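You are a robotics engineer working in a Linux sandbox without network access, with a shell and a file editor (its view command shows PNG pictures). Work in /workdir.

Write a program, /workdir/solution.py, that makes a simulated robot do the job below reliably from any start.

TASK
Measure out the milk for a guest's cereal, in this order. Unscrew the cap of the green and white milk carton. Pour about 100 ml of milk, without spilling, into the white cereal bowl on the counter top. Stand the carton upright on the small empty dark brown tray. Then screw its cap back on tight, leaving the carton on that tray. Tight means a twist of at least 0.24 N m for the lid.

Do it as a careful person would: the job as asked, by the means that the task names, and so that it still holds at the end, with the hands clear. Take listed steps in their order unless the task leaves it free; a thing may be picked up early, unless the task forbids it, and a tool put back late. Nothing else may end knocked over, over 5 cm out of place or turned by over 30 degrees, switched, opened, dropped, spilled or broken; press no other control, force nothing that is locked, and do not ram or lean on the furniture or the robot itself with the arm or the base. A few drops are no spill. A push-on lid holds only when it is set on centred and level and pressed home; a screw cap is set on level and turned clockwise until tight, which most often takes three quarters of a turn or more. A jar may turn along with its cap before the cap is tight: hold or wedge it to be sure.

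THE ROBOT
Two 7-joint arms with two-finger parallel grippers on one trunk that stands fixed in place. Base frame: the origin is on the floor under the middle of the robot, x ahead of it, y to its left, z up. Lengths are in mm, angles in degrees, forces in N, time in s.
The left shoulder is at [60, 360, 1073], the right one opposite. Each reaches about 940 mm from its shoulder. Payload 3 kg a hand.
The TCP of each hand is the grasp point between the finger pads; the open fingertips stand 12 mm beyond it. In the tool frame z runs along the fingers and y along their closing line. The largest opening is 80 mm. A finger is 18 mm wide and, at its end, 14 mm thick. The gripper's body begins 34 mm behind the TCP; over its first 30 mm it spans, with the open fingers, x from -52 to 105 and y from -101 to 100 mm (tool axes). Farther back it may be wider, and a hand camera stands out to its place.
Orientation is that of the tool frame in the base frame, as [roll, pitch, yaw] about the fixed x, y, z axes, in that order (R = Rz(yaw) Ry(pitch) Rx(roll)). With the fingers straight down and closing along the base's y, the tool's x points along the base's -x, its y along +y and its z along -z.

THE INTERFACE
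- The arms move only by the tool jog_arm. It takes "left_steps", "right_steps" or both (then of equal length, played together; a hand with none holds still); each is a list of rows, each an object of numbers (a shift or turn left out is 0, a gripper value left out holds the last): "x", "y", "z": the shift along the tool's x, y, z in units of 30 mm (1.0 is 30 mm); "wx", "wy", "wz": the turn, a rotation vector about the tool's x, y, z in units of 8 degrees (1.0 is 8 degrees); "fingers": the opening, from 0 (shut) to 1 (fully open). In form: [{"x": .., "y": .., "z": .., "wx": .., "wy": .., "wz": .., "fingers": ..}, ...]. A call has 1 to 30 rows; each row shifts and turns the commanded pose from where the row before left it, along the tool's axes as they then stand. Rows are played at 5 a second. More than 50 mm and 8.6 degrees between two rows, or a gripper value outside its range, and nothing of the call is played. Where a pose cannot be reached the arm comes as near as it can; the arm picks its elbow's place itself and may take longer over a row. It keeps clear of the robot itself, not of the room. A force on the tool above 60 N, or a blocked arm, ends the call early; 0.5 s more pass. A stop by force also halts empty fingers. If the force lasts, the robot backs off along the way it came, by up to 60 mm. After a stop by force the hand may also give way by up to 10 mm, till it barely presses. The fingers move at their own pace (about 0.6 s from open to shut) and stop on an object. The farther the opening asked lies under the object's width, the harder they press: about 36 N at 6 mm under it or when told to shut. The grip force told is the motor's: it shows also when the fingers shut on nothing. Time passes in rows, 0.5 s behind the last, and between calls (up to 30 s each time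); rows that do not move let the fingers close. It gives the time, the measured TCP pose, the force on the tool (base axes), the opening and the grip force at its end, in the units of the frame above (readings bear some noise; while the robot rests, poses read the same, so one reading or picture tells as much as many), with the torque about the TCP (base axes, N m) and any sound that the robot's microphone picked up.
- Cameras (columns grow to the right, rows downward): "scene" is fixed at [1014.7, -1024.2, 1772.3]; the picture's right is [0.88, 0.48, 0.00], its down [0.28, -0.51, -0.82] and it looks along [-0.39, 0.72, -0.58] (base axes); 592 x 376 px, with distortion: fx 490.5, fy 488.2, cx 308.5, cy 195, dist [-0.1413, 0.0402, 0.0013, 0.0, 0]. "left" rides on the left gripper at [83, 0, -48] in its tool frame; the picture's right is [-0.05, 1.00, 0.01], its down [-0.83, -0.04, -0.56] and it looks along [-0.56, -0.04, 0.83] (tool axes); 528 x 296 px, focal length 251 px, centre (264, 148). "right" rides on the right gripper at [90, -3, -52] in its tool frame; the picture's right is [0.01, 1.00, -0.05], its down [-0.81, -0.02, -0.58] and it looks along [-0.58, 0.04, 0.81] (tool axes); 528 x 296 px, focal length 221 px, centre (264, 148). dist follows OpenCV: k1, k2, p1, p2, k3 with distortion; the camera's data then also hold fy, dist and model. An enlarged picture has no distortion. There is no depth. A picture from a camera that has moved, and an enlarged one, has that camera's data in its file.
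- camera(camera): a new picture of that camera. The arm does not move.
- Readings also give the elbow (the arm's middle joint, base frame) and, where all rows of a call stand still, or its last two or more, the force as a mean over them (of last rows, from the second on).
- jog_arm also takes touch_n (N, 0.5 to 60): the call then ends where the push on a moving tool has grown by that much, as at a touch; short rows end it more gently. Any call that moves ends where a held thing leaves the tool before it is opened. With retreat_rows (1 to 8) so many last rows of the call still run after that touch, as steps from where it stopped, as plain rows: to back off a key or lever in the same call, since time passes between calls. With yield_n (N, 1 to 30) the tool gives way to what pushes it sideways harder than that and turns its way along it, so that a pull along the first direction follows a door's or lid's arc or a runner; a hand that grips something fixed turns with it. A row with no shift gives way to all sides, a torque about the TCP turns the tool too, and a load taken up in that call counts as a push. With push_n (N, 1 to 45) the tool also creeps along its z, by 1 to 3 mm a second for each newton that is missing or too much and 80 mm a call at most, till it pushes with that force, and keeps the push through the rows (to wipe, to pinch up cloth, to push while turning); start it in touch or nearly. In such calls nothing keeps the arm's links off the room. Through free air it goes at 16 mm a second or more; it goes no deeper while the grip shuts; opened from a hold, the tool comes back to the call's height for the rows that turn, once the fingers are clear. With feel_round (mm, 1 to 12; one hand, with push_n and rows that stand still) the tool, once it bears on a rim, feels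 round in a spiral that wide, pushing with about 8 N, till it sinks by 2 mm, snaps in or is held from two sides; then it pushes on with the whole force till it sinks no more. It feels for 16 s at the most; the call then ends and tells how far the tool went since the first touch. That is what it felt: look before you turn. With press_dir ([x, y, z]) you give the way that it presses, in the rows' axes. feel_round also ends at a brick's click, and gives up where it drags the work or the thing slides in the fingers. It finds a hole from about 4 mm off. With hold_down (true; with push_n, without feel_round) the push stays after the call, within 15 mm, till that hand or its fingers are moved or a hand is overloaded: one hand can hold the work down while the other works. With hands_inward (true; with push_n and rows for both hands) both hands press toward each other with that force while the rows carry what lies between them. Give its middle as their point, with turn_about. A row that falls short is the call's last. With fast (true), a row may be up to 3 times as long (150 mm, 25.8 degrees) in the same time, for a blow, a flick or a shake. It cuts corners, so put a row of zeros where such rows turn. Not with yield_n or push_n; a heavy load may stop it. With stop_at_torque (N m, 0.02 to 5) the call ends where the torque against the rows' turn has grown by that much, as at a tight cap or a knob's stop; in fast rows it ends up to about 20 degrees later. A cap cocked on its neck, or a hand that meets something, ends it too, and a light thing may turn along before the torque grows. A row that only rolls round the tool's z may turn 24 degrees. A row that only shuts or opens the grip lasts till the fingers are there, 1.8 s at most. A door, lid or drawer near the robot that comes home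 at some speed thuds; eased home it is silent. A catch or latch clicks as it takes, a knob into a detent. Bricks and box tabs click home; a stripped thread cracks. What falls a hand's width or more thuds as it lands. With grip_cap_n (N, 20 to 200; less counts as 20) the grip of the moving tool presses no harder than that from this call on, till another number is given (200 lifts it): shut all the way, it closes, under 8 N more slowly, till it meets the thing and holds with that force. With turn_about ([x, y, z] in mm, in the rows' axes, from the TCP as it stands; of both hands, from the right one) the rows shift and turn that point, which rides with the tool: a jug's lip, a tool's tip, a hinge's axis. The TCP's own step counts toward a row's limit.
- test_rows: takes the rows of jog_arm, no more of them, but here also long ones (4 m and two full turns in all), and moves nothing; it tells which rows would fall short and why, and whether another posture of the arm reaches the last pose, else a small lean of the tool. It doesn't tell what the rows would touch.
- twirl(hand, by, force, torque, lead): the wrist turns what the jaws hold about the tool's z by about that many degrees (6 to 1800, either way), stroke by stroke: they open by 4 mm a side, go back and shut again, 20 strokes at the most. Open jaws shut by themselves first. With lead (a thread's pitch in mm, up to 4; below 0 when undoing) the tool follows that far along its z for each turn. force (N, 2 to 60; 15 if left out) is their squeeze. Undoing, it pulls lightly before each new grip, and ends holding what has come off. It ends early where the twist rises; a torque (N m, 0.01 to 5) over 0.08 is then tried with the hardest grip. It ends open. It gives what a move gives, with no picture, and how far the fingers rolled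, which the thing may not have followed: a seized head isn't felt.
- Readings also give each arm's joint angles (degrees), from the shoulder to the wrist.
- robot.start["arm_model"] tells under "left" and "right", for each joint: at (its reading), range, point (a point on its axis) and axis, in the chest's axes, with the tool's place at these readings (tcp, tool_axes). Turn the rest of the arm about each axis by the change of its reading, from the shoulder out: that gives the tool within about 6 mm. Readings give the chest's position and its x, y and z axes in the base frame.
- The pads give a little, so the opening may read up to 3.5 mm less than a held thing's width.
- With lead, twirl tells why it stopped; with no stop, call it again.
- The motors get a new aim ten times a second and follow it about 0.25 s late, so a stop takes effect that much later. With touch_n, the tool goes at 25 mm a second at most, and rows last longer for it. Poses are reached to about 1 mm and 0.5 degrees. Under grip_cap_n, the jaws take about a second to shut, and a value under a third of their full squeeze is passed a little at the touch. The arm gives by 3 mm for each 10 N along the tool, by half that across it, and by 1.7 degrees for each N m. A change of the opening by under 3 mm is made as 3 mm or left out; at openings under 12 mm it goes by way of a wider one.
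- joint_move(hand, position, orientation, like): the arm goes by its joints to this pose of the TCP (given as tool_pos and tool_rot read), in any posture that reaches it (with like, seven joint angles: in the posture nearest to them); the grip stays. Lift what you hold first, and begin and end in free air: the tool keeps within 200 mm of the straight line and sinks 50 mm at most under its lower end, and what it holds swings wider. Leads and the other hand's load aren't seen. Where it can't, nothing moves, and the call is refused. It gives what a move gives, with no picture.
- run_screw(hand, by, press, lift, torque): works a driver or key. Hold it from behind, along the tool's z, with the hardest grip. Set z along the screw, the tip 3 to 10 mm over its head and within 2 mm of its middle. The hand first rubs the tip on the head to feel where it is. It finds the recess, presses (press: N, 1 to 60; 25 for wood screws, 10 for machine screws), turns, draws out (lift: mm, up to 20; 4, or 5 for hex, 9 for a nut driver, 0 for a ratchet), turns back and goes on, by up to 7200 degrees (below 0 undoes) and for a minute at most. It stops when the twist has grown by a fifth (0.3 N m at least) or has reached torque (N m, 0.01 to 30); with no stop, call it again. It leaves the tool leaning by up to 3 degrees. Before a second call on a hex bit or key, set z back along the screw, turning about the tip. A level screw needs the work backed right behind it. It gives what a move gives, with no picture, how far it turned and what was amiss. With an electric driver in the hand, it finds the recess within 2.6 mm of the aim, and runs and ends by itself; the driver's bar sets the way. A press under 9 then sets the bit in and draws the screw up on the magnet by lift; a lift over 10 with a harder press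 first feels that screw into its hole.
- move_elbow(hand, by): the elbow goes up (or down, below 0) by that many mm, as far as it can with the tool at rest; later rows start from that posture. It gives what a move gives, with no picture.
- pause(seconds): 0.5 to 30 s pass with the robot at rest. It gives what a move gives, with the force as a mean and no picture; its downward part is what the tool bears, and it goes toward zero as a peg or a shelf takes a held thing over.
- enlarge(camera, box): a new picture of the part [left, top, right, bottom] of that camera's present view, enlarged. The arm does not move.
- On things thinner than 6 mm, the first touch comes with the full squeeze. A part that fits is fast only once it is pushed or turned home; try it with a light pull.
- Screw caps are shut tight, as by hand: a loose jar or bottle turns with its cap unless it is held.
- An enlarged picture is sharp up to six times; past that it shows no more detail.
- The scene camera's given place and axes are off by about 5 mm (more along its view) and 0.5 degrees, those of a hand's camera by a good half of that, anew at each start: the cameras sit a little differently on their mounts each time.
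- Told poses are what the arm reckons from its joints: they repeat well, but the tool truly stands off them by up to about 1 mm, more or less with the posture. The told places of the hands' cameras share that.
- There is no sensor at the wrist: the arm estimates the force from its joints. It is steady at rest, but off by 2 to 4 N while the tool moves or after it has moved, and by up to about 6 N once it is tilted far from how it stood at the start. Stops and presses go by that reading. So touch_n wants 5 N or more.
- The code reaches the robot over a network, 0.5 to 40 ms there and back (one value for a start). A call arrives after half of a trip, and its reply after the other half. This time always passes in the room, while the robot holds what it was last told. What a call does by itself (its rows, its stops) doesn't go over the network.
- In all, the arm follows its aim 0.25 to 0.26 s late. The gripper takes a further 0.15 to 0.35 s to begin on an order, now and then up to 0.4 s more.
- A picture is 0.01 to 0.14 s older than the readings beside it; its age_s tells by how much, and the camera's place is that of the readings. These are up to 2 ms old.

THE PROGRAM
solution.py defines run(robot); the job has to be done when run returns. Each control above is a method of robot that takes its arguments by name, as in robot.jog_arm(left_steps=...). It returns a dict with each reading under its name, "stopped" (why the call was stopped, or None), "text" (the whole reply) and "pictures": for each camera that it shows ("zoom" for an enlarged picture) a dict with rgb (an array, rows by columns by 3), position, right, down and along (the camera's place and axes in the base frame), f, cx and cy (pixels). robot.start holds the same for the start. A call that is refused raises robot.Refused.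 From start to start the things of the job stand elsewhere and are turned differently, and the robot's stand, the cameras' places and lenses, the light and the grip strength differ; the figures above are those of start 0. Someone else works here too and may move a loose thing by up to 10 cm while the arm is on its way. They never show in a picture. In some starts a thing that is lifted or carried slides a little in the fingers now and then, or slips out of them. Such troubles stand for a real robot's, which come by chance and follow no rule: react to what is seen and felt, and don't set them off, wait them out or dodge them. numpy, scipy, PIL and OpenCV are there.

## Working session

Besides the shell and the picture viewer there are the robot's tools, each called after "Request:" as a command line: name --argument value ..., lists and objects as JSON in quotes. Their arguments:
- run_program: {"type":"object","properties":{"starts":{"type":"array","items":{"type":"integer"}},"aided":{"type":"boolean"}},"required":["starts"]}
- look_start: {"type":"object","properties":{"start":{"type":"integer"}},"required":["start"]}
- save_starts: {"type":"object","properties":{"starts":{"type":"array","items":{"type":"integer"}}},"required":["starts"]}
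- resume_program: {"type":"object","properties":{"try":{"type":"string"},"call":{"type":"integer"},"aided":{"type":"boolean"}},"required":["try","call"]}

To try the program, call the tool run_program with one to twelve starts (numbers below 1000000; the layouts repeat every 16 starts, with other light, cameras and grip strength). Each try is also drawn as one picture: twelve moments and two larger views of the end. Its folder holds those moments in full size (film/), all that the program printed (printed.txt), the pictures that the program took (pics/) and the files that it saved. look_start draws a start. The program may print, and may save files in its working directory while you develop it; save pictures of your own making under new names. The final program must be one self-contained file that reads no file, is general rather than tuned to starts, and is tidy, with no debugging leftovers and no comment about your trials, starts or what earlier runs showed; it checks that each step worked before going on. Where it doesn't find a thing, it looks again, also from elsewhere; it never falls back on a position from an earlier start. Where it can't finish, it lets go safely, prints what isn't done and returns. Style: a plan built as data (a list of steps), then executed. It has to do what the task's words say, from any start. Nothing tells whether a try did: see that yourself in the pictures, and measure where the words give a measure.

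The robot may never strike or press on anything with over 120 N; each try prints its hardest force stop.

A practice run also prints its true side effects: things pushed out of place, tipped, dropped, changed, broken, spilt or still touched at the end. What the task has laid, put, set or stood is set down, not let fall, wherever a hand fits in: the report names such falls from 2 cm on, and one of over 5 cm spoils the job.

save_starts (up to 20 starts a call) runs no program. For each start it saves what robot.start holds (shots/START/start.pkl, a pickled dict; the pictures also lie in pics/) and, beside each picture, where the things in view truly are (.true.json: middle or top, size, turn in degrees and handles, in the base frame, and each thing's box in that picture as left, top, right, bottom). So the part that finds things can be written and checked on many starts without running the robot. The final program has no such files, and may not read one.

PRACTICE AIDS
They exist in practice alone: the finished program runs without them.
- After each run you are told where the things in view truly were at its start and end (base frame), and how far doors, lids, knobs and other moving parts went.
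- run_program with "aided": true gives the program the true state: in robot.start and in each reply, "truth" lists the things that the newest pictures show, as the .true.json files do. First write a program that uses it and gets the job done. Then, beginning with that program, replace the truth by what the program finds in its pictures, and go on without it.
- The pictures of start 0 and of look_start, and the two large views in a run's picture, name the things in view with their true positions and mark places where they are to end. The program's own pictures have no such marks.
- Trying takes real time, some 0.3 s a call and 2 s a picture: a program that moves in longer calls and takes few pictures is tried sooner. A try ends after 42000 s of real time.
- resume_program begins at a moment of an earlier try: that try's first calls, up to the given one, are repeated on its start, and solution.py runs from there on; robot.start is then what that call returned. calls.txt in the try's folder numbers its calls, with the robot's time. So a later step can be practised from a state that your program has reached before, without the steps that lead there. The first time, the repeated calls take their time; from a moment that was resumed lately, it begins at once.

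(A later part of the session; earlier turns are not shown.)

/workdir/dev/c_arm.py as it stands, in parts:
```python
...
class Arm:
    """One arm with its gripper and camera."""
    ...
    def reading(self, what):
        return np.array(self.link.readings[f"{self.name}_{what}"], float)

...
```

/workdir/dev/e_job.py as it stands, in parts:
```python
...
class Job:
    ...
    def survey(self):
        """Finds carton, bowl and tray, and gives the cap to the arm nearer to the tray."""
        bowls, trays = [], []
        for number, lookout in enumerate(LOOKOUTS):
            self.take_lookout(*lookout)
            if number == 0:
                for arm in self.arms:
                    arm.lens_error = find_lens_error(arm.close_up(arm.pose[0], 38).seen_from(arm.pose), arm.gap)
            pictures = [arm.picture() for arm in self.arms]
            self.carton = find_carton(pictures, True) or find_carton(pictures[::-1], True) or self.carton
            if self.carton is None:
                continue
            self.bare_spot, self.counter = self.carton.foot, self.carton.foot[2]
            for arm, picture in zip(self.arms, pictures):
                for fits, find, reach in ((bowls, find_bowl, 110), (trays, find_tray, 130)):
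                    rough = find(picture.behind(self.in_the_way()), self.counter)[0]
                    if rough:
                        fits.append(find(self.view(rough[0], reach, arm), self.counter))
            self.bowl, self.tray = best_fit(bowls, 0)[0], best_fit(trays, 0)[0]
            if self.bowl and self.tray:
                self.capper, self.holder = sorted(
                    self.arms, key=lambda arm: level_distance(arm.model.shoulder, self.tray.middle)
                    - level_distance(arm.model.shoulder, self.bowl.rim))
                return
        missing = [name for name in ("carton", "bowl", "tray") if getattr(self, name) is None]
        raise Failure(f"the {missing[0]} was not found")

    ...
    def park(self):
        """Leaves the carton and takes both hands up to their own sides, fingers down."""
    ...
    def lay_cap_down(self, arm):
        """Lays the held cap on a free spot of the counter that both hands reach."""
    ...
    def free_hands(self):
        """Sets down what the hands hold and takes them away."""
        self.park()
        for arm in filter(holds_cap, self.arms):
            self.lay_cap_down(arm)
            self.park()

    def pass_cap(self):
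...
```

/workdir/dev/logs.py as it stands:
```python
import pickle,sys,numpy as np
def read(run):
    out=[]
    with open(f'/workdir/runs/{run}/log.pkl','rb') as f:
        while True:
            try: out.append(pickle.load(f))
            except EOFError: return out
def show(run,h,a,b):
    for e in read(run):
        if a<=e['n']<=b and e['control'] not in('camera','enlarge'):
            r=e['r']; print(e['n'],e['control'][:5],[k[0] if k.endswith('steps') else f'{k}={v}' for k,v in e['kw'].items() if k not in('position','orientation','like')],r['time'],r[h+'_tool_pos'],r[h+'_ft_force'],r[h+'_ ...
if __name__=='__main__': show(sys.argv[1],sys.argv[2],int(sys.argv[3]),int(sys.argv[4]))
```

```bash
cd /workdir && cat dev/c_arm.py; python3 dev/logs.py 017_start4 left 158 176
```

```text
# --------------------------------------------------------------------------
# The arms
# --------------------------------------------------------------------------

# Balls (x, y, z, radius) round the gripper, its camera and the wrist, in tool axes.
HAND_BALLS = np.array([[0, y, -64, 32] for y in (-74, -37, 0, 37, 74)] + [
    [88, 0, -56, 22], [55, 0, -90, 12], [0, 0, -122, 48], [-55, 0, -125, 32],
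    [0, 0, -185, 48], [0, 0, -235, 48], [0, -45, -8, 18], [0, 45, -8, 18]], float)
FINGERTIPS = 12.0           # beyond the TCP
STRAIGHT_ELBOW = 27.0       # reading of the elbow joint at the arm's longest reach


class ArmModel:
    """Kinematics of one arm and the room that it takes."""

    def __init__(self, start, name):
        model = start["arm_model"][name]
        chest, origin = np.array(start["chest axes"], float).T, np.array(start["chest position"], float)
        self.rest = np.array(model["at"], float)
        self.low, self.high = np.array(model["range"], float).T
        self.low[3] = STRAIGHT_ELBOW
        self.points = np.array(model["point"]) @ chest.T + origin
        self.axes = np.array([unit(chest @ axis) for axis in model["axis"]])
        self.tcp = chest @ model["tcp"] + origin
        self.rot = Rotation.from_matrix(chest @ np.array(model["tool_axes"]).T).as_matrix()
        self.shoulder = self.points[0]
        self.other_base = np.array([[*(self.shoulder * [1, -1, 1] - down * UP), 70] for down in (0, 80, 160, 240)])

    def forward(self, joints):
        """Tool position and rotation, and each joint's point and axis."""
        rot, shift = np.eye(3), np.zeros(3)
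        points, axes = np.empty((7, 3)), np.empty((7, 3))
        for i in range(7):
            points[i], axes[i] = rot @ self.points[i] + shift, rot @ self.axes[i]
            rot = rot @ turn(self.axes[i].tolist(), joints[i] - self.rest[i])
            shift = points[i] - rot @ self.points[i]
        return rot @ self.tcp + shift, rot @ self.rot, points, axes

    def solve(self, pose, joints, rounds=12):
        """The posture near joints that gives the pose, or None."""
        for _ in range(rounds):
            pos, rot, points, axes = self.forward(joints)
            error = np.r_[(pose[0] - pos) / 300, np.radians(rotation_vector(pose[1] @ rot.T))]
            if np.abs(error).max() < 4e-3:
                return joints
            jacobian = np.vstack([np.cross(axes, pos - points).T / 300, axes.T])
            step = np.degrees(jacobian.T @ np.linalg.solve(jacobian @ jacobian.T + 1e-3 * np.eye(6), error))
            joints = np.clip(joints + step * min(1.0, 25 / np.abs(step).max()), self.low, self.high)
        return None

    def track(self, joints, poses):
        """The postures met on straight moves through the poses, or None."""
        here, postures = self.forward(joints)[:2], []
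        for pose in poses:
            for via in between(here, pose, 60, 15):
                joints = self.solve(via, joints)
                if joints is None:
                    return None
                postures.append(joints)
            here = pose
        return postures

    def slack(self, joints):
        """Degrees to the nearest joint limit."""
        return np.minimum(joints - self.low, self.high - joints).min()

    def balls(self, joints):
        pos, rot, points, axes = self.forward(joints)
        shoulder, elbow, wrist = points[0], points[3], points[4]
        back = axes[4] * np.sign(axes[4] @ (elbow - wrist))
        links = [(wrist, 55), (wrist + 75 * axes[5], 55), (wrist + 85 * axes[5] + 90 * back, 35),
                 (wrist + 70 * axes[5] + 170 * back, 35), (wrist + 240 * back, 60), (wrist + 320 * back, 60),
                 (elbow + 50 * axes[3], 60), (elbow - 50 * axes[3], 60),
                 (0.3 * shoulder + 0.7 * points[2], 62), (0.6 * shoulder + 0.4 * points[2], 62)]
        return np.vstack([hand_balls((pos, rot)), [np.r_[centre, radius] for centre, radius in links]])


def hand_balls(pose):
    return np.column_stack([HAND_BALLS[:, :3] @ pose[1].T + pose[0], HAND_BALLS[:, 3]])


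def ball_shapes(balls):
    corners = grid(*[(-1, 0, 1)] * 3)
    corners /= np.maximum(np.linalg.norm(corners, axis=1, keepdims=True), 1)
    return [ball[:3] + ball[3] * corners for ball in balls]


def ball_gap(some, others):
    distances = np.linalg.norm(some[:, None, :3] - others[None, :, :3], axis=2)
    return (distances - some[:, None, 3] - others[None, :, 3]).min()


class Link:
    """Passes calls to the robot and keeps its newest readings."""

    def __init__(self, robot):
        self.robot = robot
        self.readings = dict(robot.start)

    def call(self, control, **arguments):
        try:
            reply = getattr(self.robot, control)(**arguments)
        except self.robot.Refused as refusal:
            raise Failure(f"{control} was refused: {refusal}") from refusal
        self.readings.update(reply)
        return reply

    def wait(self, seconds=0.5):
        self.call("pause", seconds=seconds)

    @property
    def time(self):
        return self.readings["time"]


class Arm:
    """One arm with its gripper and camera."""

    def __init__(self, link, name):
        self.link, self.name = link, name
        self.model = ArmModel(link.readings, name)
        self.side = np.sign(self.model.shoulder[1])
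        self.lens = Picture(link.readings["pictures"][name]).seen_from(self.pose)
        self.lens_error = np.zeros(3)

    def reading(self, what):
        return np.array(self.link.readings[f"{self.name}_{what}"], float)

    @property
    def pose(self):
        return self.reading("tool_pos"), Rotation.from_euler("xyz", self.reading("tool_rot"), True).as_matrix()

    @property
    def joints(self):
        return self.reading("joint angles")

    @property
    def gap(self):
        return float(self.reading("finger_gap"))

    def jog(self, rows, **options):
        """Plays rows; gives the reason if they were stopped."""
        for first in range(0, len(rows), 30):
            reply = self.link.call("jog_arm", **{f"{self.name}_steps": rows[first:first + 30]}, **options)
            if reply["stopped"]:
                return reply["stopped"]
        return None

    def follow(self, poses, **options):
        """Moves through the poses, one row each; gives the reason if stopped."""
        rows, (pos, rot) = [], self.pose
        for next_pos, next_rot in poses:
            numbers = np.r_[rot.T @ (next_pos - pos) / 30, rotation_vector(rot.T @ next_rot) / 8]
            rows.append(dict(zip(("x", "y", "z", "wx", "wy", "wz"), numbers.tolist())))
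            pos, rot = next_pos, next_rot
        return self.jog(rows, **options)

    def is_at(self, pose, tolerance=6.0):
        pos, rot = self.pose
        return np.linalg.norm(pose[0] - pos) < tolerance and np.linalg.norm(rotation_vector(pose[1] @ rot.T)) < 3

    def go(self, pose, step=45.0):
        """A straight move through free air, which has to arrive; it goes on if the held thing falls."""
        for _ in range(2):
            stopped = self.follow(between(self.pose, pose, step, 8))
            if self.is_at(pose):
                return
            if stopped and "left the tool" not in stopped:
                break
        raise Failure(f"the {self.name} hand did not arrive ({stopped or 'out of reach'})")

    def rise_to(self, z):
        pos, rot = self.pose
        if pos[2] < z - 5:
            self.follow(between(self.pose, (at_height(pos, z), rot), 45, 8))

    def shift(self, by, step=45.0):
        pos, rot = self.pose
        self.go((pos + by, rot), step)

    def feel(self, pose, force, step=4.0):
        """Moves slowly toward the pose; tells whether something was touched."""
        return bool(self.follow(between(self.pose, pose, step, 3.0), touch_n=force))

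    def swing(self, joints, splits=2):
        """Goes by the joints into a posture like the given one; where that is refused, in two halves."""
        pos, rot = self.model.forward(joints)[:2]
        pitch, yaw = math.asin(np.clip(-rot[2, 0], -1, 1)), math.atan2(rot[1, 0], rot[0, 0])
        rest = Rotation.from_euler("yz", [pitch, yaw]).as_matrix().T @ rot
        angles = np.degrees([math.atan2(rest[2, 1], rest[1, 1]), pitch, yaw])
        try:
            self.link.call("joint_move", hand=self.name, position=pos.tolist(),
                           orientation=angles.tolist(), like=joints.tolist())
        except Failure:
            if splits == 0:
                self.go((pos, rot))
            else:
                self.swing((self.joints + joints) / 2, splits - 1)
                self.swing(joints, splits - 1)
        if not self.is_at((pos, rot)):
            raise Failure(f"the {self.name} arm did not get into its posture")

    def set_gap(self, width):
        self.jog([{"fingers": width / 80}])

    def grip(self, force):
        self.jog([{"fingers": 0}, {}, {}], grip_cap_n=force)

    def twirl(self, by, **options):
        """Turns what the fingers are round; gives why that stopped and how far they rolled."""
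        reply = self.link.call("twirl", hand=self.name, by=by, **options)
        return reply["stopped"] or "", reply["fingers rolled"]

    def corrected(self, data):
        picture = Picture(data)
        picture.position = picture.position + self.pose[1] @ self.lens_error
        return picture

    def picture(self):
        return self.corrected(self.link.call("camera", camera=self.name)["pictures"][self.name])

    def close_up(self, point, reach):
        """An enlarged picture of all within reach (mm) of the point."""
        pos, rot = self.pose
        box = self.lens.box_round(rot.T @ (point - pos) - self.lens_error, reach)
        return self.corrected(self.link.call("enlarge", camera=self.name, box=box)["pictures"]["zoom"])

    def looking(self, eye, target, raised=8.0):
        """The pose with the camera at eye and the target so many degrees over the picture's middle."""
        along = unit(target - eye)
        right = unit(np.cross(UP, along))
        along = turn(right, -raised) @ along
        rot = Rotation.from_matrix(np.column_stack([right, np.cross(along, right), along]) @ self.lens.axes)
        return eye - rot.apply(self.lens.position), rot.as_matrix()


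159 jog_a ['l'] 237.2 [608.1, 61.9, 1130.4] [1.6, 0.0, 0.8] 27.0 39.5 
160 jog_a ['l', 'push_n=8'] 240.1 [607.9, 61.1, 1123.7] [-0.9, 1.2, 7.3] 27.0 38.9 
161 jog_a ['l', 'push_n=8', 'feel_round=5'] 245.6 [605.1, 58.8, 1116.5] [1.0, -1.0, 0.6] 27.0 39.0 stopped in row 12 (left hand): it sank and bears again, or is held from two sides; the commanded pose is now the measured one the left tool went since the first touch: [-2.7, -2.5, -7.1]
162 twirl ['hand=left', 'by=900', 'force=30.0', 'lead=3.0', 'torque=0.45'] 310.7 [612.7, 65.2, 1129.5] [1.6, 0.8, 0.7] 13.3 22.5 the grip shut on nothing fingers rolled: 770.0 strokes: 5
163 jog_a ['l'] 312.0 [608.5, 61.4, 1158.3] [0.4, 1.0, -0.6] 10.7 38.8 
164 jog_a ['l'] 313.7 [569.7, 82.8, 1208.3] [0.7, -0.2, -0.9] 10.5 39.1 
166 jog_a ['r'] 314.7 [569.5, 82.9, 1208.4] [0.8, -0.2, -0.7] 10.5 39.8 
167 jog_a ['l'] 315.4 [569.7, 82.9, 1220.2] [0.4, -0.2, -1.4] 10.5 39.1 
168 jog_a ['l'] 317.4 [556.2, 290.1, 1425.0] [0.8, -0.7, -0.9] 10.3 39.4 
169 jog_a ['r'] 319.1 [556.7, 289.5, 1424.4] [1.6, 0.0, -0.7] 10.3 38.5 
170 jog_a ['r'] 320.0 [556.7, 289.7, 1424.4] [1.5, 0.0, -0.8] 10.3 39.1 
171 joint ['hand=left'] 322.5 [420.1, 399.8, 1321.1] [1.6, -0.7, -0.1] 10.3 38.9 
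172 jog_a ['r'] 324.0 [420.5, 399.4, 1321.3] [1.1, -0.2, -0.9] 10.3 39.2 
173 joint ['hand=right'] 327.6 [420.3, 399.6, 1321.2] [0.9, -0.9, -0.6] 10.3 39.0 
174 jog_a ['r'] 330.3 [420.4, 399.6, 1321.2] [0.8, -0.4, -1.1] 10.3 38.8 
175 jog_a ['l'] 332.2 [461.4, 130.8, 1401.3] [0.2, -0.2, -0.2] 10.3 39.3 
```

```bash
cd /workdir && grep -n "CAP_GRIP\|HOVER\|^TOP_HEIGHT" dev/*.py | head; python3 dev/logs.py 017_start7 left 0 1000 | grep -n "push_n\|twirl"; python3 dev/logs.py 017_start12 left 0 1000 | grep -n "push_n\|twirl"; python3 dev/logs.py 017_start13 left 0 1000 | grep -n "push_n\|twirl"; python3 dev/logs.py 017_start5 left 0 1000 | grep -n "push_n\|twirl"; ls runs/017_start4/pics | tail -70 | head -30
```

```text
dev/a_geom.py:17:TOP_HEIGHT = 223.0          # its flat green top, over its foot
dev/d_plan.py:10:CAP_GRIP = 234.0            # TCP over the carton's foot when the cap is held
dev/d_plan.py:11:HOVER = 45.0                # over that, where the cap or neck is looked at
dev/d_plan.py:156:    pose = foot + (CAP_GRIP + HOVER) * UP, fingers_down(bearing(foot - model.shoulder))
dev/e5.py:31:    L.go((carton.foot+(CAP_GRIP+HOVER+30)*UP,fingers_down(out-45)))
dev/e5.py:33:        tag('cap'); L.go((carton.foot+(CAP_GRIP+HOVER)*UP,fingers_down(out+d))); L.close_up(carton.foot+215*UP,55)
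dev/e5.py:34:    L.go((at_height(_T['lid']['centre'],z+CAP_GRIP),L.pose[1]),step=10); tag('oncap'); L.close_up(L.pose[0],28)
dev/e5.py:55:        tag('neck'); L.go((carton.foot+(CAP_GRIP+HOVER)*UP,fingers_down(out+d))); L.close_up(carton.foot+215*UP,55)
dev/e5.py:57:    L.go((carton.foot+(CAP_GRIP+13)*UP,L.pose[1]),step=10); L.close_up(L.pose[0],28)
dev/e_job.py:317:        capper.go((foot + (CAP_GRIP + 2 * HOVER) * UP - 40 * heading(outward), fingers_down(outward - 45)))
17:31 twirl ['hand=left', 'by=-1080', 'force=30.0', 'lead=-1.0'] 68.9 [579.9, -149.8, 1128.6] [-0.5, -0.7, -1.8] 26.4 32.3 it has come off its thread and is still held fingers rolled: -420.0 strokes: 3
46:81 jog_a ['l', 'push_n=8'] 128.1 [566.8, 286.1, 1132.4] [-1.5, -0.4, 7.4] 26.4 32.2 
47:82 jog_a ['l', 'push_n=8', 'feel_round=5'] 144.8 [567.0, 283.2, 1128.7] [-4.8, -3.0, 8.2] 26.4 31.8  the left tool went since the first touch: [0.1, -2.9, -4.1]
48:83 twirl ['hand=left', 'by=900', 'force=30.0', 'lead=3.0', 'torque=0.45'] 171.3 [568.0, 282.4, 1125.8] [1.4, -1.1, -0.5] 41.4 0.0 the twist at the wrist rose to the torque asked for fingers rolled: 272.0 strokes: 4
17:32 twirl ['hand=left', 'by=-1080', 'force=30.0', 'lead=-1.0'] 68.2 [551.0, -54.2, 1123.6] [-0.4, -0.5, -0.3] 26.3 30.9 it has come off its thread and is still held head pan, tilt: [5.4, 39.9] fingers rolled: -410.0 strokes: 3
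101:145 jog_a ['l', 'push_n=8'] 247.1 [604.2, 204.6, 1123.0] [0.7, 0.0, 2.4] 26.5 30.6  head pan, tilt: [5.4, 39.9]
102:146 twirl ['hand=left', 'by=900', 'force=30.0', 'lead=3.0', 'torque=0.45'] 283.4 [603.0, 204.2, 1119.4] [1.3, 0.2, 0.7] 41.3 0.1 the twist at the wrist rose to the torque asked for head pan, tilt: [5.4, 39.9] fingers rolled: 421.0 strokes: 5
17:32 twirl ['hand=left', 'by=-1080', 'force=30.0', 'lead=-1.0'] 74.3 [570.6, -123.4, 1126.0] [0.4, -0.7, -2.0] 26.6 31.4 it has come off its thread and is still held fingers rolled: -410.0 strokes: 3
30:48 twirl ['hand=left', 'by=-1080', 'force=30.0', 'lead=-1.0'] 108.5 [572.9, -123.0, 1117.1] [-0.3, -1.4, -0.6] 41.7 0.1 it turns too hard, or the strokes slip, at about 1.09 N m fingers rolled: -13.0 strokes: 2
31:49 twirl ['hand=left', 'by=180', 'force=30.0', 'lead=3.0', 'torque=0.45'] 117.9 [570.2, -123.4, 1116.6] [-0.5, -0.8, -1.9] 42.3 0.1  fingers rolled: 180.0 strokes: 2
40:61 twirl ['hand=left', 'by=-1080', 'force=30.0', 'lead=-1.0'] 158.8 [571.0, -122.4, 1124.6] [-0.3, 0.1, -1.9] 26.3 31.4 it has come off its thread and is still held fingers rolled: -231.0 strokes: 3
68:110 jog_a ['l', 'push_n=8'] 218.2 [583.8, 109.7, 1123.9] [-1.2, 0.9, 8.2] 26.0 60.9 
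69:111 twirl ['hand=left', 'by=900', 'force=30.0', 'lead=3.0', 'torque=0.45'] 245.8 [583.5, 110.2, 1121.3] [-0.2, 0.2, -0.4] 41.2 0.0 the twist at the wrist rose to the torque asked for fingers rolled: 273.0 strokes: 4
17:32 twirl ['hand=left', 'by=-1080', 'force=30.0', 'lead=-1.0'] 69.9 [629.2, -60.1, 1115.0] [0.1, 0.3, -1.2] 26.4 32.1 it has come off its thread and is still held fingers rolled: -420.0 strokes: 3
100:152 jog_a ['l', 'push_n=8'] 229.9 [568.3, 199.2, 1124.0] [-1.9, 1.2, 6.7] 26.0 32.0 
101:153 jog_a ['l', 'push_n=8', 'feel_round=5'] 246.7 [573.9, 205.2, 1120.0] [-9.0, -6.7, 9.5] 26.0 32.1  the left tool went since the first touch: [5.6, 6.0, -3.8]
102:154 twirl ['hand=left', 'by=900', 'force=30.0', 'lead=3.0', 'torque=0.45'] 273.7 [569.0, 200.6, 1118.0] [0.2, 0.3, 0.1] 41.2 0.0 the twist at the wrist rose to the torque asked for fingers rolled: 297.0 strokes: 4
236_zoom.json
236_zoom.png
239_zoom.json
239_zoom.png
240_zoom.json
240_zoom.png
243_zoom.json
243_zoom.png
244_zoom.json
244_zoom.png
250_left.json
250_left.png
251_right.json
251_right.png
256_zoom.json
256_zoom.png
257_zoom.json
257_zoom.png
260_zoom.json
260_zoom.png
261_zoom.json
261_zoom.png
265_zoom.json
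265_zoom.png
266_zoom.json
266_zoom.png
269_zoom.json
269_zoom.png
270_zoom.json
270_zoom.png
```

View /workdir/runs/017_start4/film/08_246s.png

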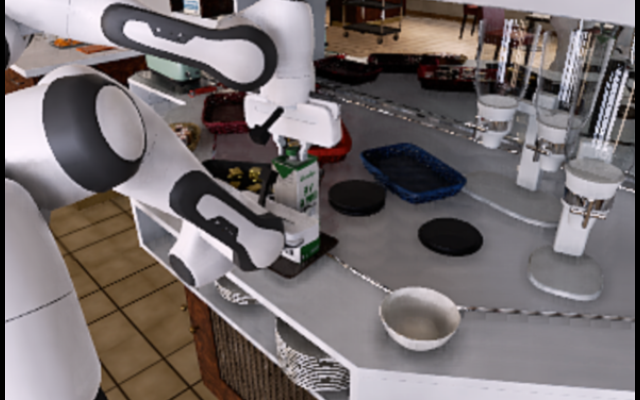

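```bash
cd /workdir && cat dev/env.py | head -60; cat dev/mont.py; grep -n "" runs/017_start4/calls.txt | sed -n 112,170p | cut -c1-120; ls runs/017_start4/pics | grep png | tr '\n' ' '
```

```text
import sys,os,time; sys.path.insert(0,'/workdir'); sys.path.insert(0,'/workdir/dev'); os.chdir('/workdir')
for _f in ('a_geom.py','b_pic.py','b_see.py','b_milk.py','c_arm.py','d_plan.py'):
    if os.path.exists('dev/'+_f): exec(compile(open('dev/'+_f).read(),_f,'exec'))
import truths,pickle
from logs import read
from mont import mont, Image
np.set_printoptions(precision=1,suppress=True,linewidth=200)
def pose_of(r,h): return np.array(r[h+'_tool_pos'],float), Rotation.from_euler('xyz',r[h+'_tool_rot'],True).as_matrix()
def pics(run,tag=None): return [e for e in read(run) if e['pic'] is not None and (tag is None or e['tag']==tag)]
def hand(e): return e['kw']['camera']
def tr(e): return {t['name']:t for t in e['truth'] or []}
def im(a): return Image.fromarray(np.clip(a,0,255).astype(np.uint8))
def draw(p,lines,col=(255,0,0),base=None,k=2,closed=False):
    a=cv2.resize(np.clip(p.rgb,0,255).astype(np.uint8),None,fx=k,fy=k,interpolation=cv2.INTER_CUBIC) if base is None else base
    for l in lines:
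        cv2.polylines(a,[np.round(((p.pixels(l)+.5)*k-.5)*16).astype(np.int32)],closed,col,1,cv2.LINE_AA,4)
    return a
def show(ims,cols,w,labels=None): mont([im(i) if isinstance(i,np.ndarray) else i for i in ims],'/workdir/pics/m.png',cols,w,labels)
def lens_errors(run):
    out={}
    for e in pics(run,'fingers'):
        h=hand(e); out[h]=find_lens_error(Picture(e['pic']).seen_from(pose_of(e['r'],h)),e['r'][h+'_finger_gap'])
    return out
def cor(e,errs):
    p=Picture(e['pic']); p.position=p.position+pose_of(e['r'],hand(e))[1]@errs[hand(e)]; return p
def tcarton(e):
    c=tr(e)['milk carton']; return Carton(at_height(c['centre'],(c['foot_top_z'][0]+c['foot_top_z'][1]-233+c['centre'][2]-116.5)/3),c['yaw'])
import sys,pickle,numpy as np
from PIL import Image, ImageDraw
def load(f):
    if f.endswith('.pkl'): return Image.fromarray(pickle.load(open(f,'rb'))['pic']['rgb'])
    return Image.open(f).convert('RGB')
def mont(ims,out,cols,w,labels=None):
    h=int(max(w*i.height/i.width for i in ims)); h=min(h,w)
    M=Image.new('RGB',(w*cols,h*((len(ims)+cols-1)//cols)))
    for k,i in enumerate(ims):
        s=min(w/i.width,h/i.height); i=i.resize((int(i.width*s),int(i.height*s)),Image.LANCZOS)
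        if labels: ImageDraw.Draw(i).text((3,3),labels[k],fill=(255,0,0))
        M.paste(i,((k%cols)*w,(k//cols)*h))
    M.save(out)
if __name__=='__main__':
    fs=sys.argv[3:]
    mont([load(f) for f in fs],'/workdir/pics/m.png',int(sys.argv[1]),int(sys.argv[2]),[f[-28:] for f in fs])
112:112 157.3 s jog_arm
113:113 160.8 s joint_move
114:114 162.7 s jog_arm
115:115 164.6 s jog_arm
116:116 164.6 s enlarge
117:117 164.7 s enlarge
118:118 166.6 s joint_move
119:119 168.4 s joint_move
120:120 170.8 s jog_arm
121:121 173.4 s jog_arm
122:122 175.1 s jog_arm
123:123 175.1 s enlarge
124:124 175.9 s jog_arm
125:125 179.2 s jog_arm
126:126 180.0 s jog_arm
127:127 181.5 s jog_arm
128:128 183.9 s jog_arm
129:129 185.2 s jog_arm
130:130 188.2 s jog_arm
131:131 191.9 s jog_arm
132:132 193.2 s jog_arm
133:133 194.1 s jog_arm
134:134 196.7 s jog_arm
135:135 198.2 s jog_arm
136:136 199.3 s jog_arm
137:137 201.2 s jog_arm
138:138 204.8 s joint_move
139:139 208.0 s joint_move
140:140 210.3 s jog_arm
141:141 211.5 s jog_arm
142:142 215.0 s joint_move
143:143 215.9 s jog_arm
144:144 215.9 s enlarge
145:145 216.9 s jog_arm
146:146 216.9 s enlarge
147:147 221.2 s jog_arm
148:148 221.2 s enlarge
149:149 223.5 s jog_arm
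150:150 223.5 s enlarge
151:151 226.5 s jog_arm
152:152 226.5 s enlarge
153:153 228.8 s jog_arm
154:154 231.3 s jog_arm
155:155 232.4 s jog_arm
156:156 232.4 s enlarge
157:157 235.3 s jog_arm
158:158 235.3 s enlarge
159:159 237.2 s jog_arm
160:160 240.1 s jog_arm
161:161 245.6 s jog_arm
162:162 310.7 s twirl
163:163 312.0 s jog_arm
164:164 313.7 s jog_arm
165:165 313.8 s enlarge
166:166 314.7 s jog_arm
167:167 315.4 s jog_arm
168:168 317.4 s jog_arm
169:169 319.1 s jog_arm
170:170 320.0 s jog_arm
000_left.png 000_right.png 000_scene.png 003_zoom.png 004_zoom.png 005_left.png 006_right.png 007_zoom.png 008_zoom.png 010_zoom.png 015_zoom.png 017_zoom.png 020_zoom.png 022_zoom.png 025_zoom.png 030_zoom.png 032_zoom.png 041_zoom.png 044_zoom.png 046_right.png 048_right.png 051_zoom.png 052_zoom.png 053_right.png 055_zoom.png 057_zoom.png 059_zoom.png 067_right.png 069_right.png 080_zoom.png 083_right.png 085_right.png 087_zoom.png 088_zoom.png 089_right.png 092_zoom.png 094_zoom.png 096_zoom.png 098_zoom.png 100_zoom.png 102_right.png 107_zoom.png 109_zoom.png 110_right.png 113_right.png 115_right.png 117_zoom.png 124_zoom.png 136_zoom.png 137_zoom.png 144_zoom.png 169_zoom.png 171_zoom.png 173_zoom.png 175_zoom.png 177_zoom.png 182_zoom.png 184_zoom.png 193_zoom.png 205_zoom.png 206_zoom.png 209_zoom.png 210_zoom.png 213_zoom.png 214_zoom.png 218_zoom.png 219_zoom.png 224_left.png 225_right.png 231_zoom.png 232_zoom.png 235_zoom.png 236_zoom.png 239_zoom.png 240_zoom.png 243_zoom.png 244_zoom.png 250_left.png 251_right.png 256_zoom.png 257_zoom.png 260_zoom.png 261_zoom.png 265_zoom.png 266_zoom.png 269_zoom.png 270_zoom.png 275_left.png 276_right.png 281_zoom.png 282_zoom.png 286_zoom.png 287_zoom.png 290_zoom.png 291_zoom.png 294_zoom.png 295_zoom.png 300_left.png 301_right.png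 307_zoom.png 308_zoom.png 311_zoom.png 312_zoom.png 315_zoom.png 316_zoom.png 319_zoom.png 320_zoom.png 
```

```bash
cd /workdir && python3 dev/mont.py 3 420 runs/017_start4/pics/{137,144,177,182,184,193}_zoom.png; python3 dev/logs.py 017_start4 right 120 138; python3 dev/logs.py 017_start4 left 132 138
```

```text
120 jog_a ['r'] 170.8 [419.6, -399.7, 1321.4] [0.0, 2.0, -1.4] 45.0 0.1 
121 jog_a ['r'] 173.4 [700.2, -132.5, 1198.8] [-0.1, 1.6, -1.9] 45.0 0.1 
122 jog_a ['r'] 175.1 [699.1, -130.4, 936.8] [-2.0, 2.8, -2.1] 45.0 0.0 
124 jog_a ['r'] 175.9 [698.6, -127.4, 904.7] [-2.5, 2.5, -1.7] 45.0 0.1 
125 jog_a ['r', 'touch_n=6'] 179.2 [699.0, -127.2, 887.7] [-2.5, 5.7, 0.5] 45.0 0.0 stopped in row 14 (right hand): the force on the tool changed by as much as was asked; the commanded pose now lies on the row's line, as far along as the tool got
126 jog_a ['r'] 180.0 [696.1, -129.1, 888.7] [-1.4, 2.9, -0.7] 45.0 0.1 
127 jog_a ['r', 'grip_cap_n=200.0'] 181.5 [695.4, -129.1, 888.7] [-1.1, 3.6, -1.6] 26.1 39.2 
128 jog_a ['r'] 183.9 [695.3, -129.1, 1271.4] [-3.2, 1.8, -2.8] 26.1 38.8 
129 jog_a ['l'] 185.2 [695.0, -128.9, 1271.5] [-1.8, 1.5, -2.4] 26.1 39.2 
130 jog_a ['r'] 188.2 [520.3, -99.7, 1271.4] [-3.1, 1.6, 0.9] 26.1 38.5 
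131 jog_a ['l'] 191.9 [520.1, -99.3, 1271.2] [-4.1, 1.9, -2.4] 26.1 39.1 
132 jog_a ['r'] 193.2 [519.9, -0.1, 1271.5] [-4.3, 1.0, 0.5] 26.1 39.4 
133 jog_a ['l'] 194.1 [519.6, -0.1, 1271.6] [-3.9, 1.9, 0.4] 26.1 38.8 
134 jog_a ['l', 'touch_n=9'] 196.7 [519.8, -0.4, 1271.6] [-2.9, 1.3, -0.2] 26.1 39.3 
135 jog_a ['l', 'grip_cap_n=200.0'] 198.2 [519.5, -0.3, 1271.6] [-4.3, 0.9, 0.2] 26.1 38.7 
136 jog_a ['r'] 199.3 [519.5, -0.3, 1271.6] [-2.9, 1.2, 0.4] 44.1 0.1 
137 jog_a ['l'] 201.2 [519.6, -0.4, 1271.5] [-2.5, 1.1, -0.7] 44.1 0.1 
138 joint ['hand=left'] 204.8 [519.6, -0.3, 1271.6] [-2.2, -1.2, -0.2] 44.1 0.0 
132 jog_a ['r'] 193.2 [520.3, 100.6, 1271.3] [1.8, -3.9, -0.4] 43.9 0.1 
133 jog_a ['l'] 194.1 [519.7, 45.2, 1271.2] [2.0, -2.2, -2.0] 43.9 0.1 
134 jog_a ['l', 'touch_n=9'] 196.7 [520.1, 7.9, 1271.2] [2.3, -2.0, -2.2] 43.9 0.1 
135 jog_a ['l', 'grip_cap_n=200.0'] 198.2 [520.3, 8.0, 1271.2] [3.6, -2.0, -2.0] 27.0 39.0 
136 jog_a ['r'] 199.3 [520.0, 8.0, 1271.2] [2.1, -2.0, -2.1] 27.0 38.8 
137 jog_a ['l'] 201.2 [520.3, 100.4, 1271.1] [3.4, -4.0, -1.4] 27.0 39.4 
138 joint ['hand=left'] 204.8 [419.4, 400.2, 1321.6] [0.8, -0.8, -0.3] 27.0 39.4 
```

View /workdir/pics/m.png

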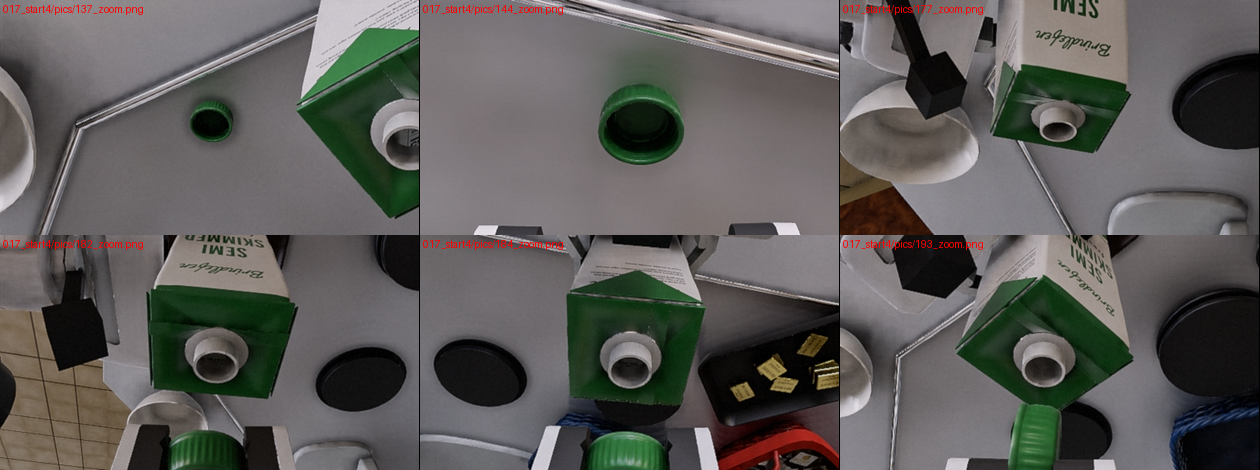

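```bash
cd /workdir && python3 - <<'E'
import re
p='dev/e_job.py'; s=open(p).read()
s=s.replace('''        for arm in filter(holds_cap, self.arms):
            self.lay_cap_down(arm)
            self.park()
''','''        for arm in self.arms:
            if arm.is_holding:
                self.lay_cap_down(arm)
                self.park()
''')
open(p,'w').write(s)
p='dev/c_arm.py'; s=open(p).read()
s=s.replace('''    def jog(self, rows, **options):''','''    @property
    def is_holding(self):
        return self.gap > 5 and self.reading("grasp_force") > 10

    def jog(self, rows, **options):''')
open(p,'w').write(s)
E
cat dev/b_milk.py; cat dev/dbg.py; cat dev/build.sh
```

```text
# --------------------------------------------------------------------------
# The milk. Its "head" is how high it stands over the lip of the tipped carton.
# --------------------------------------------------------------------------

PORTION = 100.0             # ml
LEEWAY = 7.0                # no topping up for less than that
MOST_AT_ONCE = 60.0         # between two measurements of the bowl
INSIDE_HALF = 32.0
BORE_RADIUS = 9.3
ROW_TIME = 0.2
SEARCH_HEAD = 3.6           # mm by which the head grows between two looks for the first milk
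FIRST_HEAD = 2.4            # the head at which the first milk shows in the bowl
POUR_HEAD = 8.5             # a stream that neither dribbles nor shoots

CAPACITY = (2 * INSIDE_HALF) ** 2 * (TOP_HEIGHT - 2) / 1000
INSIDE = grid(*[(np.arange(count) + 0.5) / count * (high - low) + low for low, high, count in (
    (-INSIDE_HALF, INSIDE_HALF, 24), (-INSIDE_HALF, INSIDE_HALF, 7), (1, TOP_HEIGHT - 1, 25))])


def inverse(rising, value, low, high):
    """Where the rising function takes the value, or else the end of the range that comes nearest."""
    value = np.clip(value, rising(low), rising(high))
    return optimize.brentq(lambda x: rising(x) - value, low, high, xtol=0.02)


def head(volume, tilt):
    up = turn(heading(POUR_SKEW + 90), -tilt) @ UP
    lip = NECK_HEIGHT * up[2] - BORE_RADIUS * math.sin(math.radians(tilt))
    return np.quantile(INSIDE @ up, np.clip(volume / CAPACITY, 0, 0.99)) - lip


def tilt_for(volume, wanted_head):
    return inverse(lambda tilt: head(volume, tilt), wanted_head, 0, 110)


def volume_for(tilt, wanted_head):
    return inverse(lambda volume: head(volume, tilt), wanted_head, 0, CAPACITY)


def outflow(over_lip):
    """ml a second through the round neck, which acts as a weir."""
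    return 0.3 * max(over_lip, 0.0) ** 2


def poured_by(volume, tilts):
    """What runs out (ml) while the carton goes through the tilts, one a row."""
    left = volume
    for tilt in np.interp(np.arange(0.25, len(tilts) - 1, 0.5), np.arange(len(tilts)), tilts):
        left -= outflow(head(left, tilt)) * ROW_TIME / 2
    return volume - left


def pouring_tilts(volume, amount, start):
    """Tilts, one a row, that go on from start, pour the amount in a steady stream and cut it off."""
    def tilts(over_lip):
        steady = np.linspace(tilt_for(volume, over_lip), tilt_for(volume - 0.85 * amount, over_lip), rows)
        return np.r_[np.linspace(start, steady[0], 4)[:-1], steady, steady[-1] - np.array([8, 15, 20, 23, 24])]

    rows = max(2, round(amount / outflow(POUR_HEAD) / ROW_TIME))
    return tilts(inverse(lambda over_lip: poured_by(volume, tilts(over_lip)), amount, 0, 1.3 * POUR_HEAD))[1:]


class Milk:
    """What is known of the milk. The carton counts as brim-full till it shows otherwise."""

    def __init__(self):
        self.tilts = [0.0]      # all that the carton went through, one a row since time 0
        self.in_bowl = 0.0
        self.in_carton = CAPACITY

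    def note_tilts(self, time, tilts):
        self.tilts += self.tilts[-1:] * (round(time / ROW_TIME) - len(self.tilts)) + list(tilts)

    def found_in_bowl(self, amount):
        """Takes in a measurement: with the tilts that gave it, it also tells how full the carton is."""
        tilts = np.trim_zeros(self.tilts, "f")
        self.in_bowl = amount
        self.in_carton = inverse(lambda volume: poured_by(volume, tilts), max(amount, 1), 0, CAPACITY) - amount
import pickle, time as _time, traceback as _tb
_N=[0]; _T={}; _T0=_time.time()
_call=Link.call
def _logged(self, control, **kw):
    r=_call(self, control, **kw); _N[0]+=1
    for t in r.get('truth') or []: _T[t['name']]=t
    slim={k:v for k,v in self.readings.items() if k not in ('pictures','arm_model','text','truth')}
    with open('log.pkl','ab') as f: pickle.dump({'n':_N[0],'control':control,'kw':kw,'r':slim,'text':r['text'],'pic':next(iter(r['pictures'].values()),None),'truth':r.get('truth'),'tag':_T.get('tag'),'wall':_time.time()-_T0}, f)
    heard=[l for l in r['text'].split('\n') if l.startswith('heard')]
    if r.get('stopped') or heard: note('   stop',control,(r.get('stopped') or '').replace('the twist at the wrist rose to the torque asked for','TIGHT').replace('it has come off its thread and is still held','OFF').replace('the force on the tool changed by as much as was asked','TOUCH').split('; the commanded')[0],r.get('fingers rolled',''),*heard)
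    return r
Link.call=_logged
def tag(t): _T['tag']=t
np.set_printoptions(precision=1,suppress=True,linewidth=200)
def _fmt(x):
    if isinstance(x,(float,np.floating)): return round(float(x),3)
    if isinstance(x,tuple): return '('+' '.join(str(_fmt(y)) for y in x)+')'
    return 'pic' if isinstance(x,Picture) else x
def note(*a):
    with open('notes.txt','a') as f: print(_N[0],*map(_fmt,a),file=f)
def _finit(self,*a): Exception.__init__(self,*a); note('FAILURE',*a,[f.name for f in _tb.extract_stack()[:-1] if not f.name.startswith(('_','<'))][-4:])
Failure.__init__=_finit
def _result(f):
    def _g(*a,**k):
        r=f(*a,**k); note('  ',f.__name__,r); return r
    return _g
for _n in ('find_milk','stir','find_sag','find_cap','cap_places','wears_cap','fit_rim','pouring_tilts'): globals()[_n]=_result(globals()[_n])
for _n in ('tray_is_there','look_for','see_carton'): setattr(Job,_n,_result(getattr(Job,_n)))
def _entry(f):
    def _g(self,*a,**k):
        old=_T.get('tag'); tag(f.__name__); note('>',f.__name__,self.link.time)
        try: return f(self,*a,**k)
        finally: tag(old)
    return _g
for _n in ('recover','give_up','move_carton','find_carton_again','fetch_cap','search_cap','pick_cap','lay_cap_down','pass_cap','find_brink','measure_milk','set_carton_down','locate_spout','carry_to_bowl'): setattr(Job,_n,_entry(getattr(Job,_n)))
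_fib=Milk.found_in_bowl
def _found(self,a): b=self.in_carton; _fib(self,a); note('MILK',a,'carton',b,'->',self.in_carton)
Milk.found_in_bowl=_found
BEFORE={}
def _wrap(s):
    def _f(job):
        n=s.do.__name__; tag(n)
        if n in BEFORE: BEFORE.pop(n)(job)
        s.do(job); note('DONE',n,job.link.time,int(_time.time()-_T0),*([job.carton.foot,job.carton.yaw,job.bowl.rim,job.tray.middle] if job.tray else []))
        pickle.dump({**{k:(tuple(v) if isinstance(v,tuple) else v) for k,v in vars(job).items() if isinstance(v,(tuple,float,int,bool,np.ndarray))},'lens':{a.name:a.lens_error for a in job.arms},'tilts':job.milk.tilts},open(f'state_{n}.pkl','wb'))
    return s._replace(do=_f)
PLAN[:]=[_wrap(p) for p in PLAN]
#!/bin/bash
# build.sh [extra dev files...]
cd /workdir/dev; cat a_geom.py b_pic.py b_see.py b_milk.py c_arm.py d_plan.py e_job.py "$@" > ../solution.py; python3 -c "exec(open('/workdir/solution.py').read())"
```

```bash
cd /workdir && cat dev/d_plan.py
```

```text
# --------------------------------------------------------------------------
# Choosing poses
# --------------------------------------------------------------------------

GRIP_HEIGHT = 122.0         # the carton is held this far over its foot ...
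GRIP_SHORT = 6.0            # ... and this far short of its middle, clear of the palm
STAND_OFF = 85.0            # where the approach to it begins
SWING_HEIGHT = 400.0        # over the counter; postures are changed up there
OVER_CARTON = 320.0         # over the counter; a hand that points down passes over the carton there
CAP_GRIP = 234.0            # TCP over the carton's foot when the cap is held
HOVER = 45.0                # over that, where the cap or neck is looked at
CARRY_HEIGHT = 30.0         # the carried carton's foot over the counter
POUR_SKEW = 15.0            # tipping a little forward, too, lifts the gripper's end clear of the bowl
LIP_SHORT = 11.0            # the lip stays this far short of the bowl's middle
EASY = 25.0                 # slack (degrees) and clearance (mm) that count as ample

Grip = namedtuple("Grip", "ease yaw posture holding")
Pour = namedtuple("Pour", "ease yaw side way holding")
Stand = namedtuple("Stand", "ease yaw way")


def grip_pose(foot, yaw, back=0.0, up=0.0):
    return foot + (GRIP_HEIGHT + up) * UP - (GRIP_SHORT + back) * heading(yaw), fingers_level(yaw)


def held_foot(pose):
    return pose[0] + pose[1] @ [-GRIP_HEIGHT, 0, GRIP_SHORT]


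def carton_balls(foot, axis):
    return np.array([np.r_[foot + height * axis, 48.0] for height in (40, 90, 140, 190)])


def laden_balls(model, postures):
    """The balls of an arm and the carton that it holds, in all these postures."""
    balls = []
    for posture in postures:
        pose = model.forward(posture)[:2]
        balls += [model.balls(posture), carton_balls(held_foot(pose), pose[1][:, 0])]
    return np.vstack(balls)


def bowl_gap(balls, bowl):
    """Least distance from the balls to the cylinder round the bowl."""
    out = np.maximum(level_distance(balls[:, :3], bowl.rim) - bowl.radius - 2, 0)
    return (np.hypot(out, np.maximum(balls[:, 2] - bowl.rim[2], 0)) - balls[:, 3]).min()


def tray_gap(point, tray):
    local = (turn(UP, -tray.yaw) @ (point - tray.middle))[:2]
    return np.linalg.norm(np.maximum(np.abs(local) - TRAY_HALF, 0))


def rate(model, joints, poses, counter, bowl, others=()):
    """How easy the moves are (least slack or clearance; 0 or less: not possible), and the last posture."""
    postures = model.track(joints, poses)
    if postures is None:
        return -1.0, joints
    ease = EASY
    for posture in postures:
        balls = model.balls(posture)
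        ease = min(ease, model.slack(posture), 4 * ((balls[:, 2] - balls[:, 3]).min() - counter),
                   4 * bowl_gap(balls, bowl), ball_gap(balls, np.vstack([model.other_base, *others])))
    return ease, postures[-1]


def grips(model, carton, bowl):
    """The ways to take the carton from the side that faces the other arm, the easiest first."""
    found = []
    outward = bearing(carton.foot - model.shoulder)
    sense = np.sign(model.axes[0][2])
    for yaw in carton.yaw + 90.0 * np.arange(4):
        slant = wrap(yaw - outward)
        if not 15 < slant * np.sign(model.shoulder[1]) < 125:
            continue
        for swivel in (0, 25, 50):
            seed = np.array([sense * outward + swivel, 20, -swivel, 125, -100, 75, -25])
            holding = model.solve(grip_pose(carton.foot, yaw), seed, 40)
            if holding is None:
                continue
            way = [grip_pose(carton.foot, yaw), grip_pose(carton.foot, yaw, STAND_OFF),
                   grip_pose(carton.foot, yaw, STAND_OFF, SWING_HEIGHT - GRIP_HEIGHT)]
            ease, posture = rate(model, holding, way, carton.foot[2], bowl)
            if ease > 3:
                found.append(Grip(ease + 0.05 * model.slack(holding) - 0.1 * abs(slant), outward + slant, posture, holding))
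    return sorted(found, key=lambda grip: -grip.ease)


def box_edges(low, high):
    """Points along the edges of a box."""
    points = grid(*np.linspace(low, high, 15).T)
    return points[(np.isclose(points, low) | np.isclose(points, high)).sum(axis=1) >= 2]


# The gripper's body, its fingers and its camera, in tool axes; the carton, from the middle of its foot.
HAND_PARTS = np.array([box_edges([-24, -101, -95], [24, 101, -34]), box_edges([-11, -60, -34], [11, 60, 12]),
                       box_edges([68, -20, -75], [108, 20, -36])])
CARTON_SHAPE = box_edges([-35, -35, 0], [35, 35, TOP_HEIGHT + 3])


def laden_parts(sag):
    """The hand's parts and the carton that has slid down by sag, in tool axes."""
    return np.vstack([HAND_PARTS, [CARTON_SHAPE[:, ::-1] + [-GRIP_HEIGHT - sag, 0, GRIP_SHORT]]])


def pour_pose(bowl, counter, yaw, side, tilt, sag=0.0):
    """The hand's lowest safe pose with the carton tipped toward its left (side 1) or right (-1).

    The lip is over the bowl from 50 degrees of tilt on.
    """
    def tipped(angle):
        return turn(heading(toward + 90), angle) @ fingers_level(yaw)

    toward = yaw + side * (90 - POUR_SKEW)
    lip = bowl.rim - (LIP_SHORT + np.interp(tilt, [0, 50], [50, 0])) * heading(toward)
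    pos = at_height(lip - tipped(max(tilt, 50)) @ [NECK_HEIGHT - GRIP_HEIGHT - sag, 0, GRIP_SHORT], 0)
    points = pos + np.vstack([*laden_parts(sag), laden_parts(sag + 12)[-1]]) @ tipped(tilt).T
    outside = level_distance(points, bowl.rim) - bowl.radius
    floor = np.interp(outside, [6, 22], [bowl.rim[2] + 9, counter + 14])
    carried = counter + GRIP_HEIGHT + sag + CARRY_HEIGHT - tilt
    return at_height(pos, max(carried, (floor - points[:, 2]).max())), tipped(tilt)


def carry_way(start, end, bowl):
    """Poses that take the upright carton from start to end, round the bowl."""
    way = []
    for pos, rot in between(start, end, 20, 5):
        away = at_height(pos - bowl.rim, 0)
        lack = bowl.radius + 70 - np.linalg.norm(away)
        way.append((pos + max(lack, 0) * unit(away), rot))
    return way[:-1] + [end]


def pours(model, joints, counter, bowl):
    """The ways to pour from the robot's side of the bowl, the best first."""
    found = []
    start = model.forward(joints)[:2]
    held_yaw = bearing(start[1][:, 2])
    for side in (1, -1):
        for slant in range(-60, 61, 15):
            yaw = held_yaw + wrap(bearing(bowl.rim) + slant - (90 - POUR_SKEW) * side - held_yaw)
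            if abs(yaw - held_yaw) > 110:
                continue
            tilts = [pour_pose(bowl, counter, yaw, side, tilt) for tilt in (0, 25, 50, 75, 95)]
            way = carry_way((at_height(start[0], tilts[0][0][2]), start[1]), tilts[0], bowl)
            ease, holding = rate(model, joints, way[::-3][::-1], counter, bowl)
            if ease > 3:
                ease = min(ease, rate(model, holding, tilts[1:], counter, bowl)[0])
            if ease > 3:
                found.append(Pour(ease + 0.05 * slant * side, yaw, side, way, holding))
    return sorted(found, key=lambda pour: -pour.ease)


def cap_posture(model, foot):
    """The posture of an arm that hovers over a carton standing at foot, or None."""
    pose = foot + (CAP_GRIP + HOVER) * UP, fingers_down(bearing(foot - model.shoulder))
    postures = model.track(model.rest, [pose])
    return postures[-1] if postures and model.slack(postures[-1]) > 14 else None


def stands(model, joints, counter, bowl, tray, capper_model):
    """The ways to bring the carton over the tray that leave room for the other arm, the best first."""
    found = []
    start = model.forward(joints)[:2]
    held_yaw, foot = bearing(start[1][:, 2]), at_height(tray.middle, counter)
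    capping = cap_posture(capper_model, foot)
    if capping is None:
        return found
    for askew in range(0, 360, 15):
        yaw = held_yaw + wrap(tray.yaw + askew - held_yaw)
        if abs(wrap(yaw - bearing(foot))) > 75 or abs(yaw - held_yaw) > 120:
            continue
        way = carry_way(start, grip_pose(foot, yaw, up=start[0][2] - counter - GRIP_HEIGHT), bowl)
        ease, over = rate(model, joints, way[::-3][::-1], counter, bowl)
        if ease > 3:
            leaving = [grip_pose(foot, yaw), grip_pose(foot, yaw, STAND_OFF)]
            ease = min(ease, rate(model, over, leaving, counter, bowl, capper_model.balls(capping))[0])
        if ease > 3:
            found.append(Stand(ease - 0.05 * abs(wrap(yaw - bearing(foot))) - 0.01 * wrap(askew, 90) ** 2, yaw, way))
    return sorted(found, key=lambda stand: -stand.ease)


def picking_turn(model, place, lean, bowl, carton):
    """The tool's easiest turn for reaching down to a place on the counter with that lean, or None."""
    found = []
    for slant in range(-90, 91, 30):
        rot = fingers_down(bearing(place - model.shoulder) + slant) @ turn([0, -1, 0], lean)
        ease = rate(model, model.rest, [(place + up * UP, rot) for up in (OVER_CARTON, 7)], place[2] - 20, bowl,
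                    carton_balls(carton.foot, UP))[0]
        found.append((rot, ease - 0.02 * abs(slant)))
    return best_fit(found, 4)[0]


def sight_gap(eye, points, balls):
    """Least distance from the balls to the lines of sight from the eye to the points."""
    parts = np.linspace(0, 1, 25)[:, None, None]
    along = (eye + parts * (points - eye)).reshape(-1, 3)
    return ball_gap(np.column_stack([along, np.zeros(len(along))]), balls)


def watching_pose(arm, bowl, passing, staying):
    """A pose that looks steeply into the bowl, clear of the balls passing and not blocked by those staying."""
    found = []
    inside = circle(bowl.rim - 25 * UP, 0.8 * bowl.radius, 8)
    for slant, out, up in itertools.product(range(-60, 61, 15), (170, 220, 270, 330, 400), (280, 350)):
        eye = bowl.rim + out * heading(bearing(arm.model.shoulder - bowl.rim) + slant) + up * UP
        if level_distance(eye, 0) > level_distance(bowl.rim, 0):
            continue
        pose = arm.looking(eye, bowl.rim, 12)
        postures = arm.model.track(arm.joints, [pose])
        if postures is None or arm.model.slack(postures[-1]) < 15:
            continue
        if ball_gap(arm.model.balls(postures[-1]), passing) > 30:
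            blocked = max(0.0, 5 - sight_gap(eye, inside, staying))
            found.append((min(math.degrees(math.atan2(up, out)), 60) - blocked, pose))
    return max(found, key=lambda entry: entry[0])[1] if found else None
```

```bash
cd /workdir && dev/build.sh dbg.py && wc -l solution.py
```

```text
1810 solution.py
```

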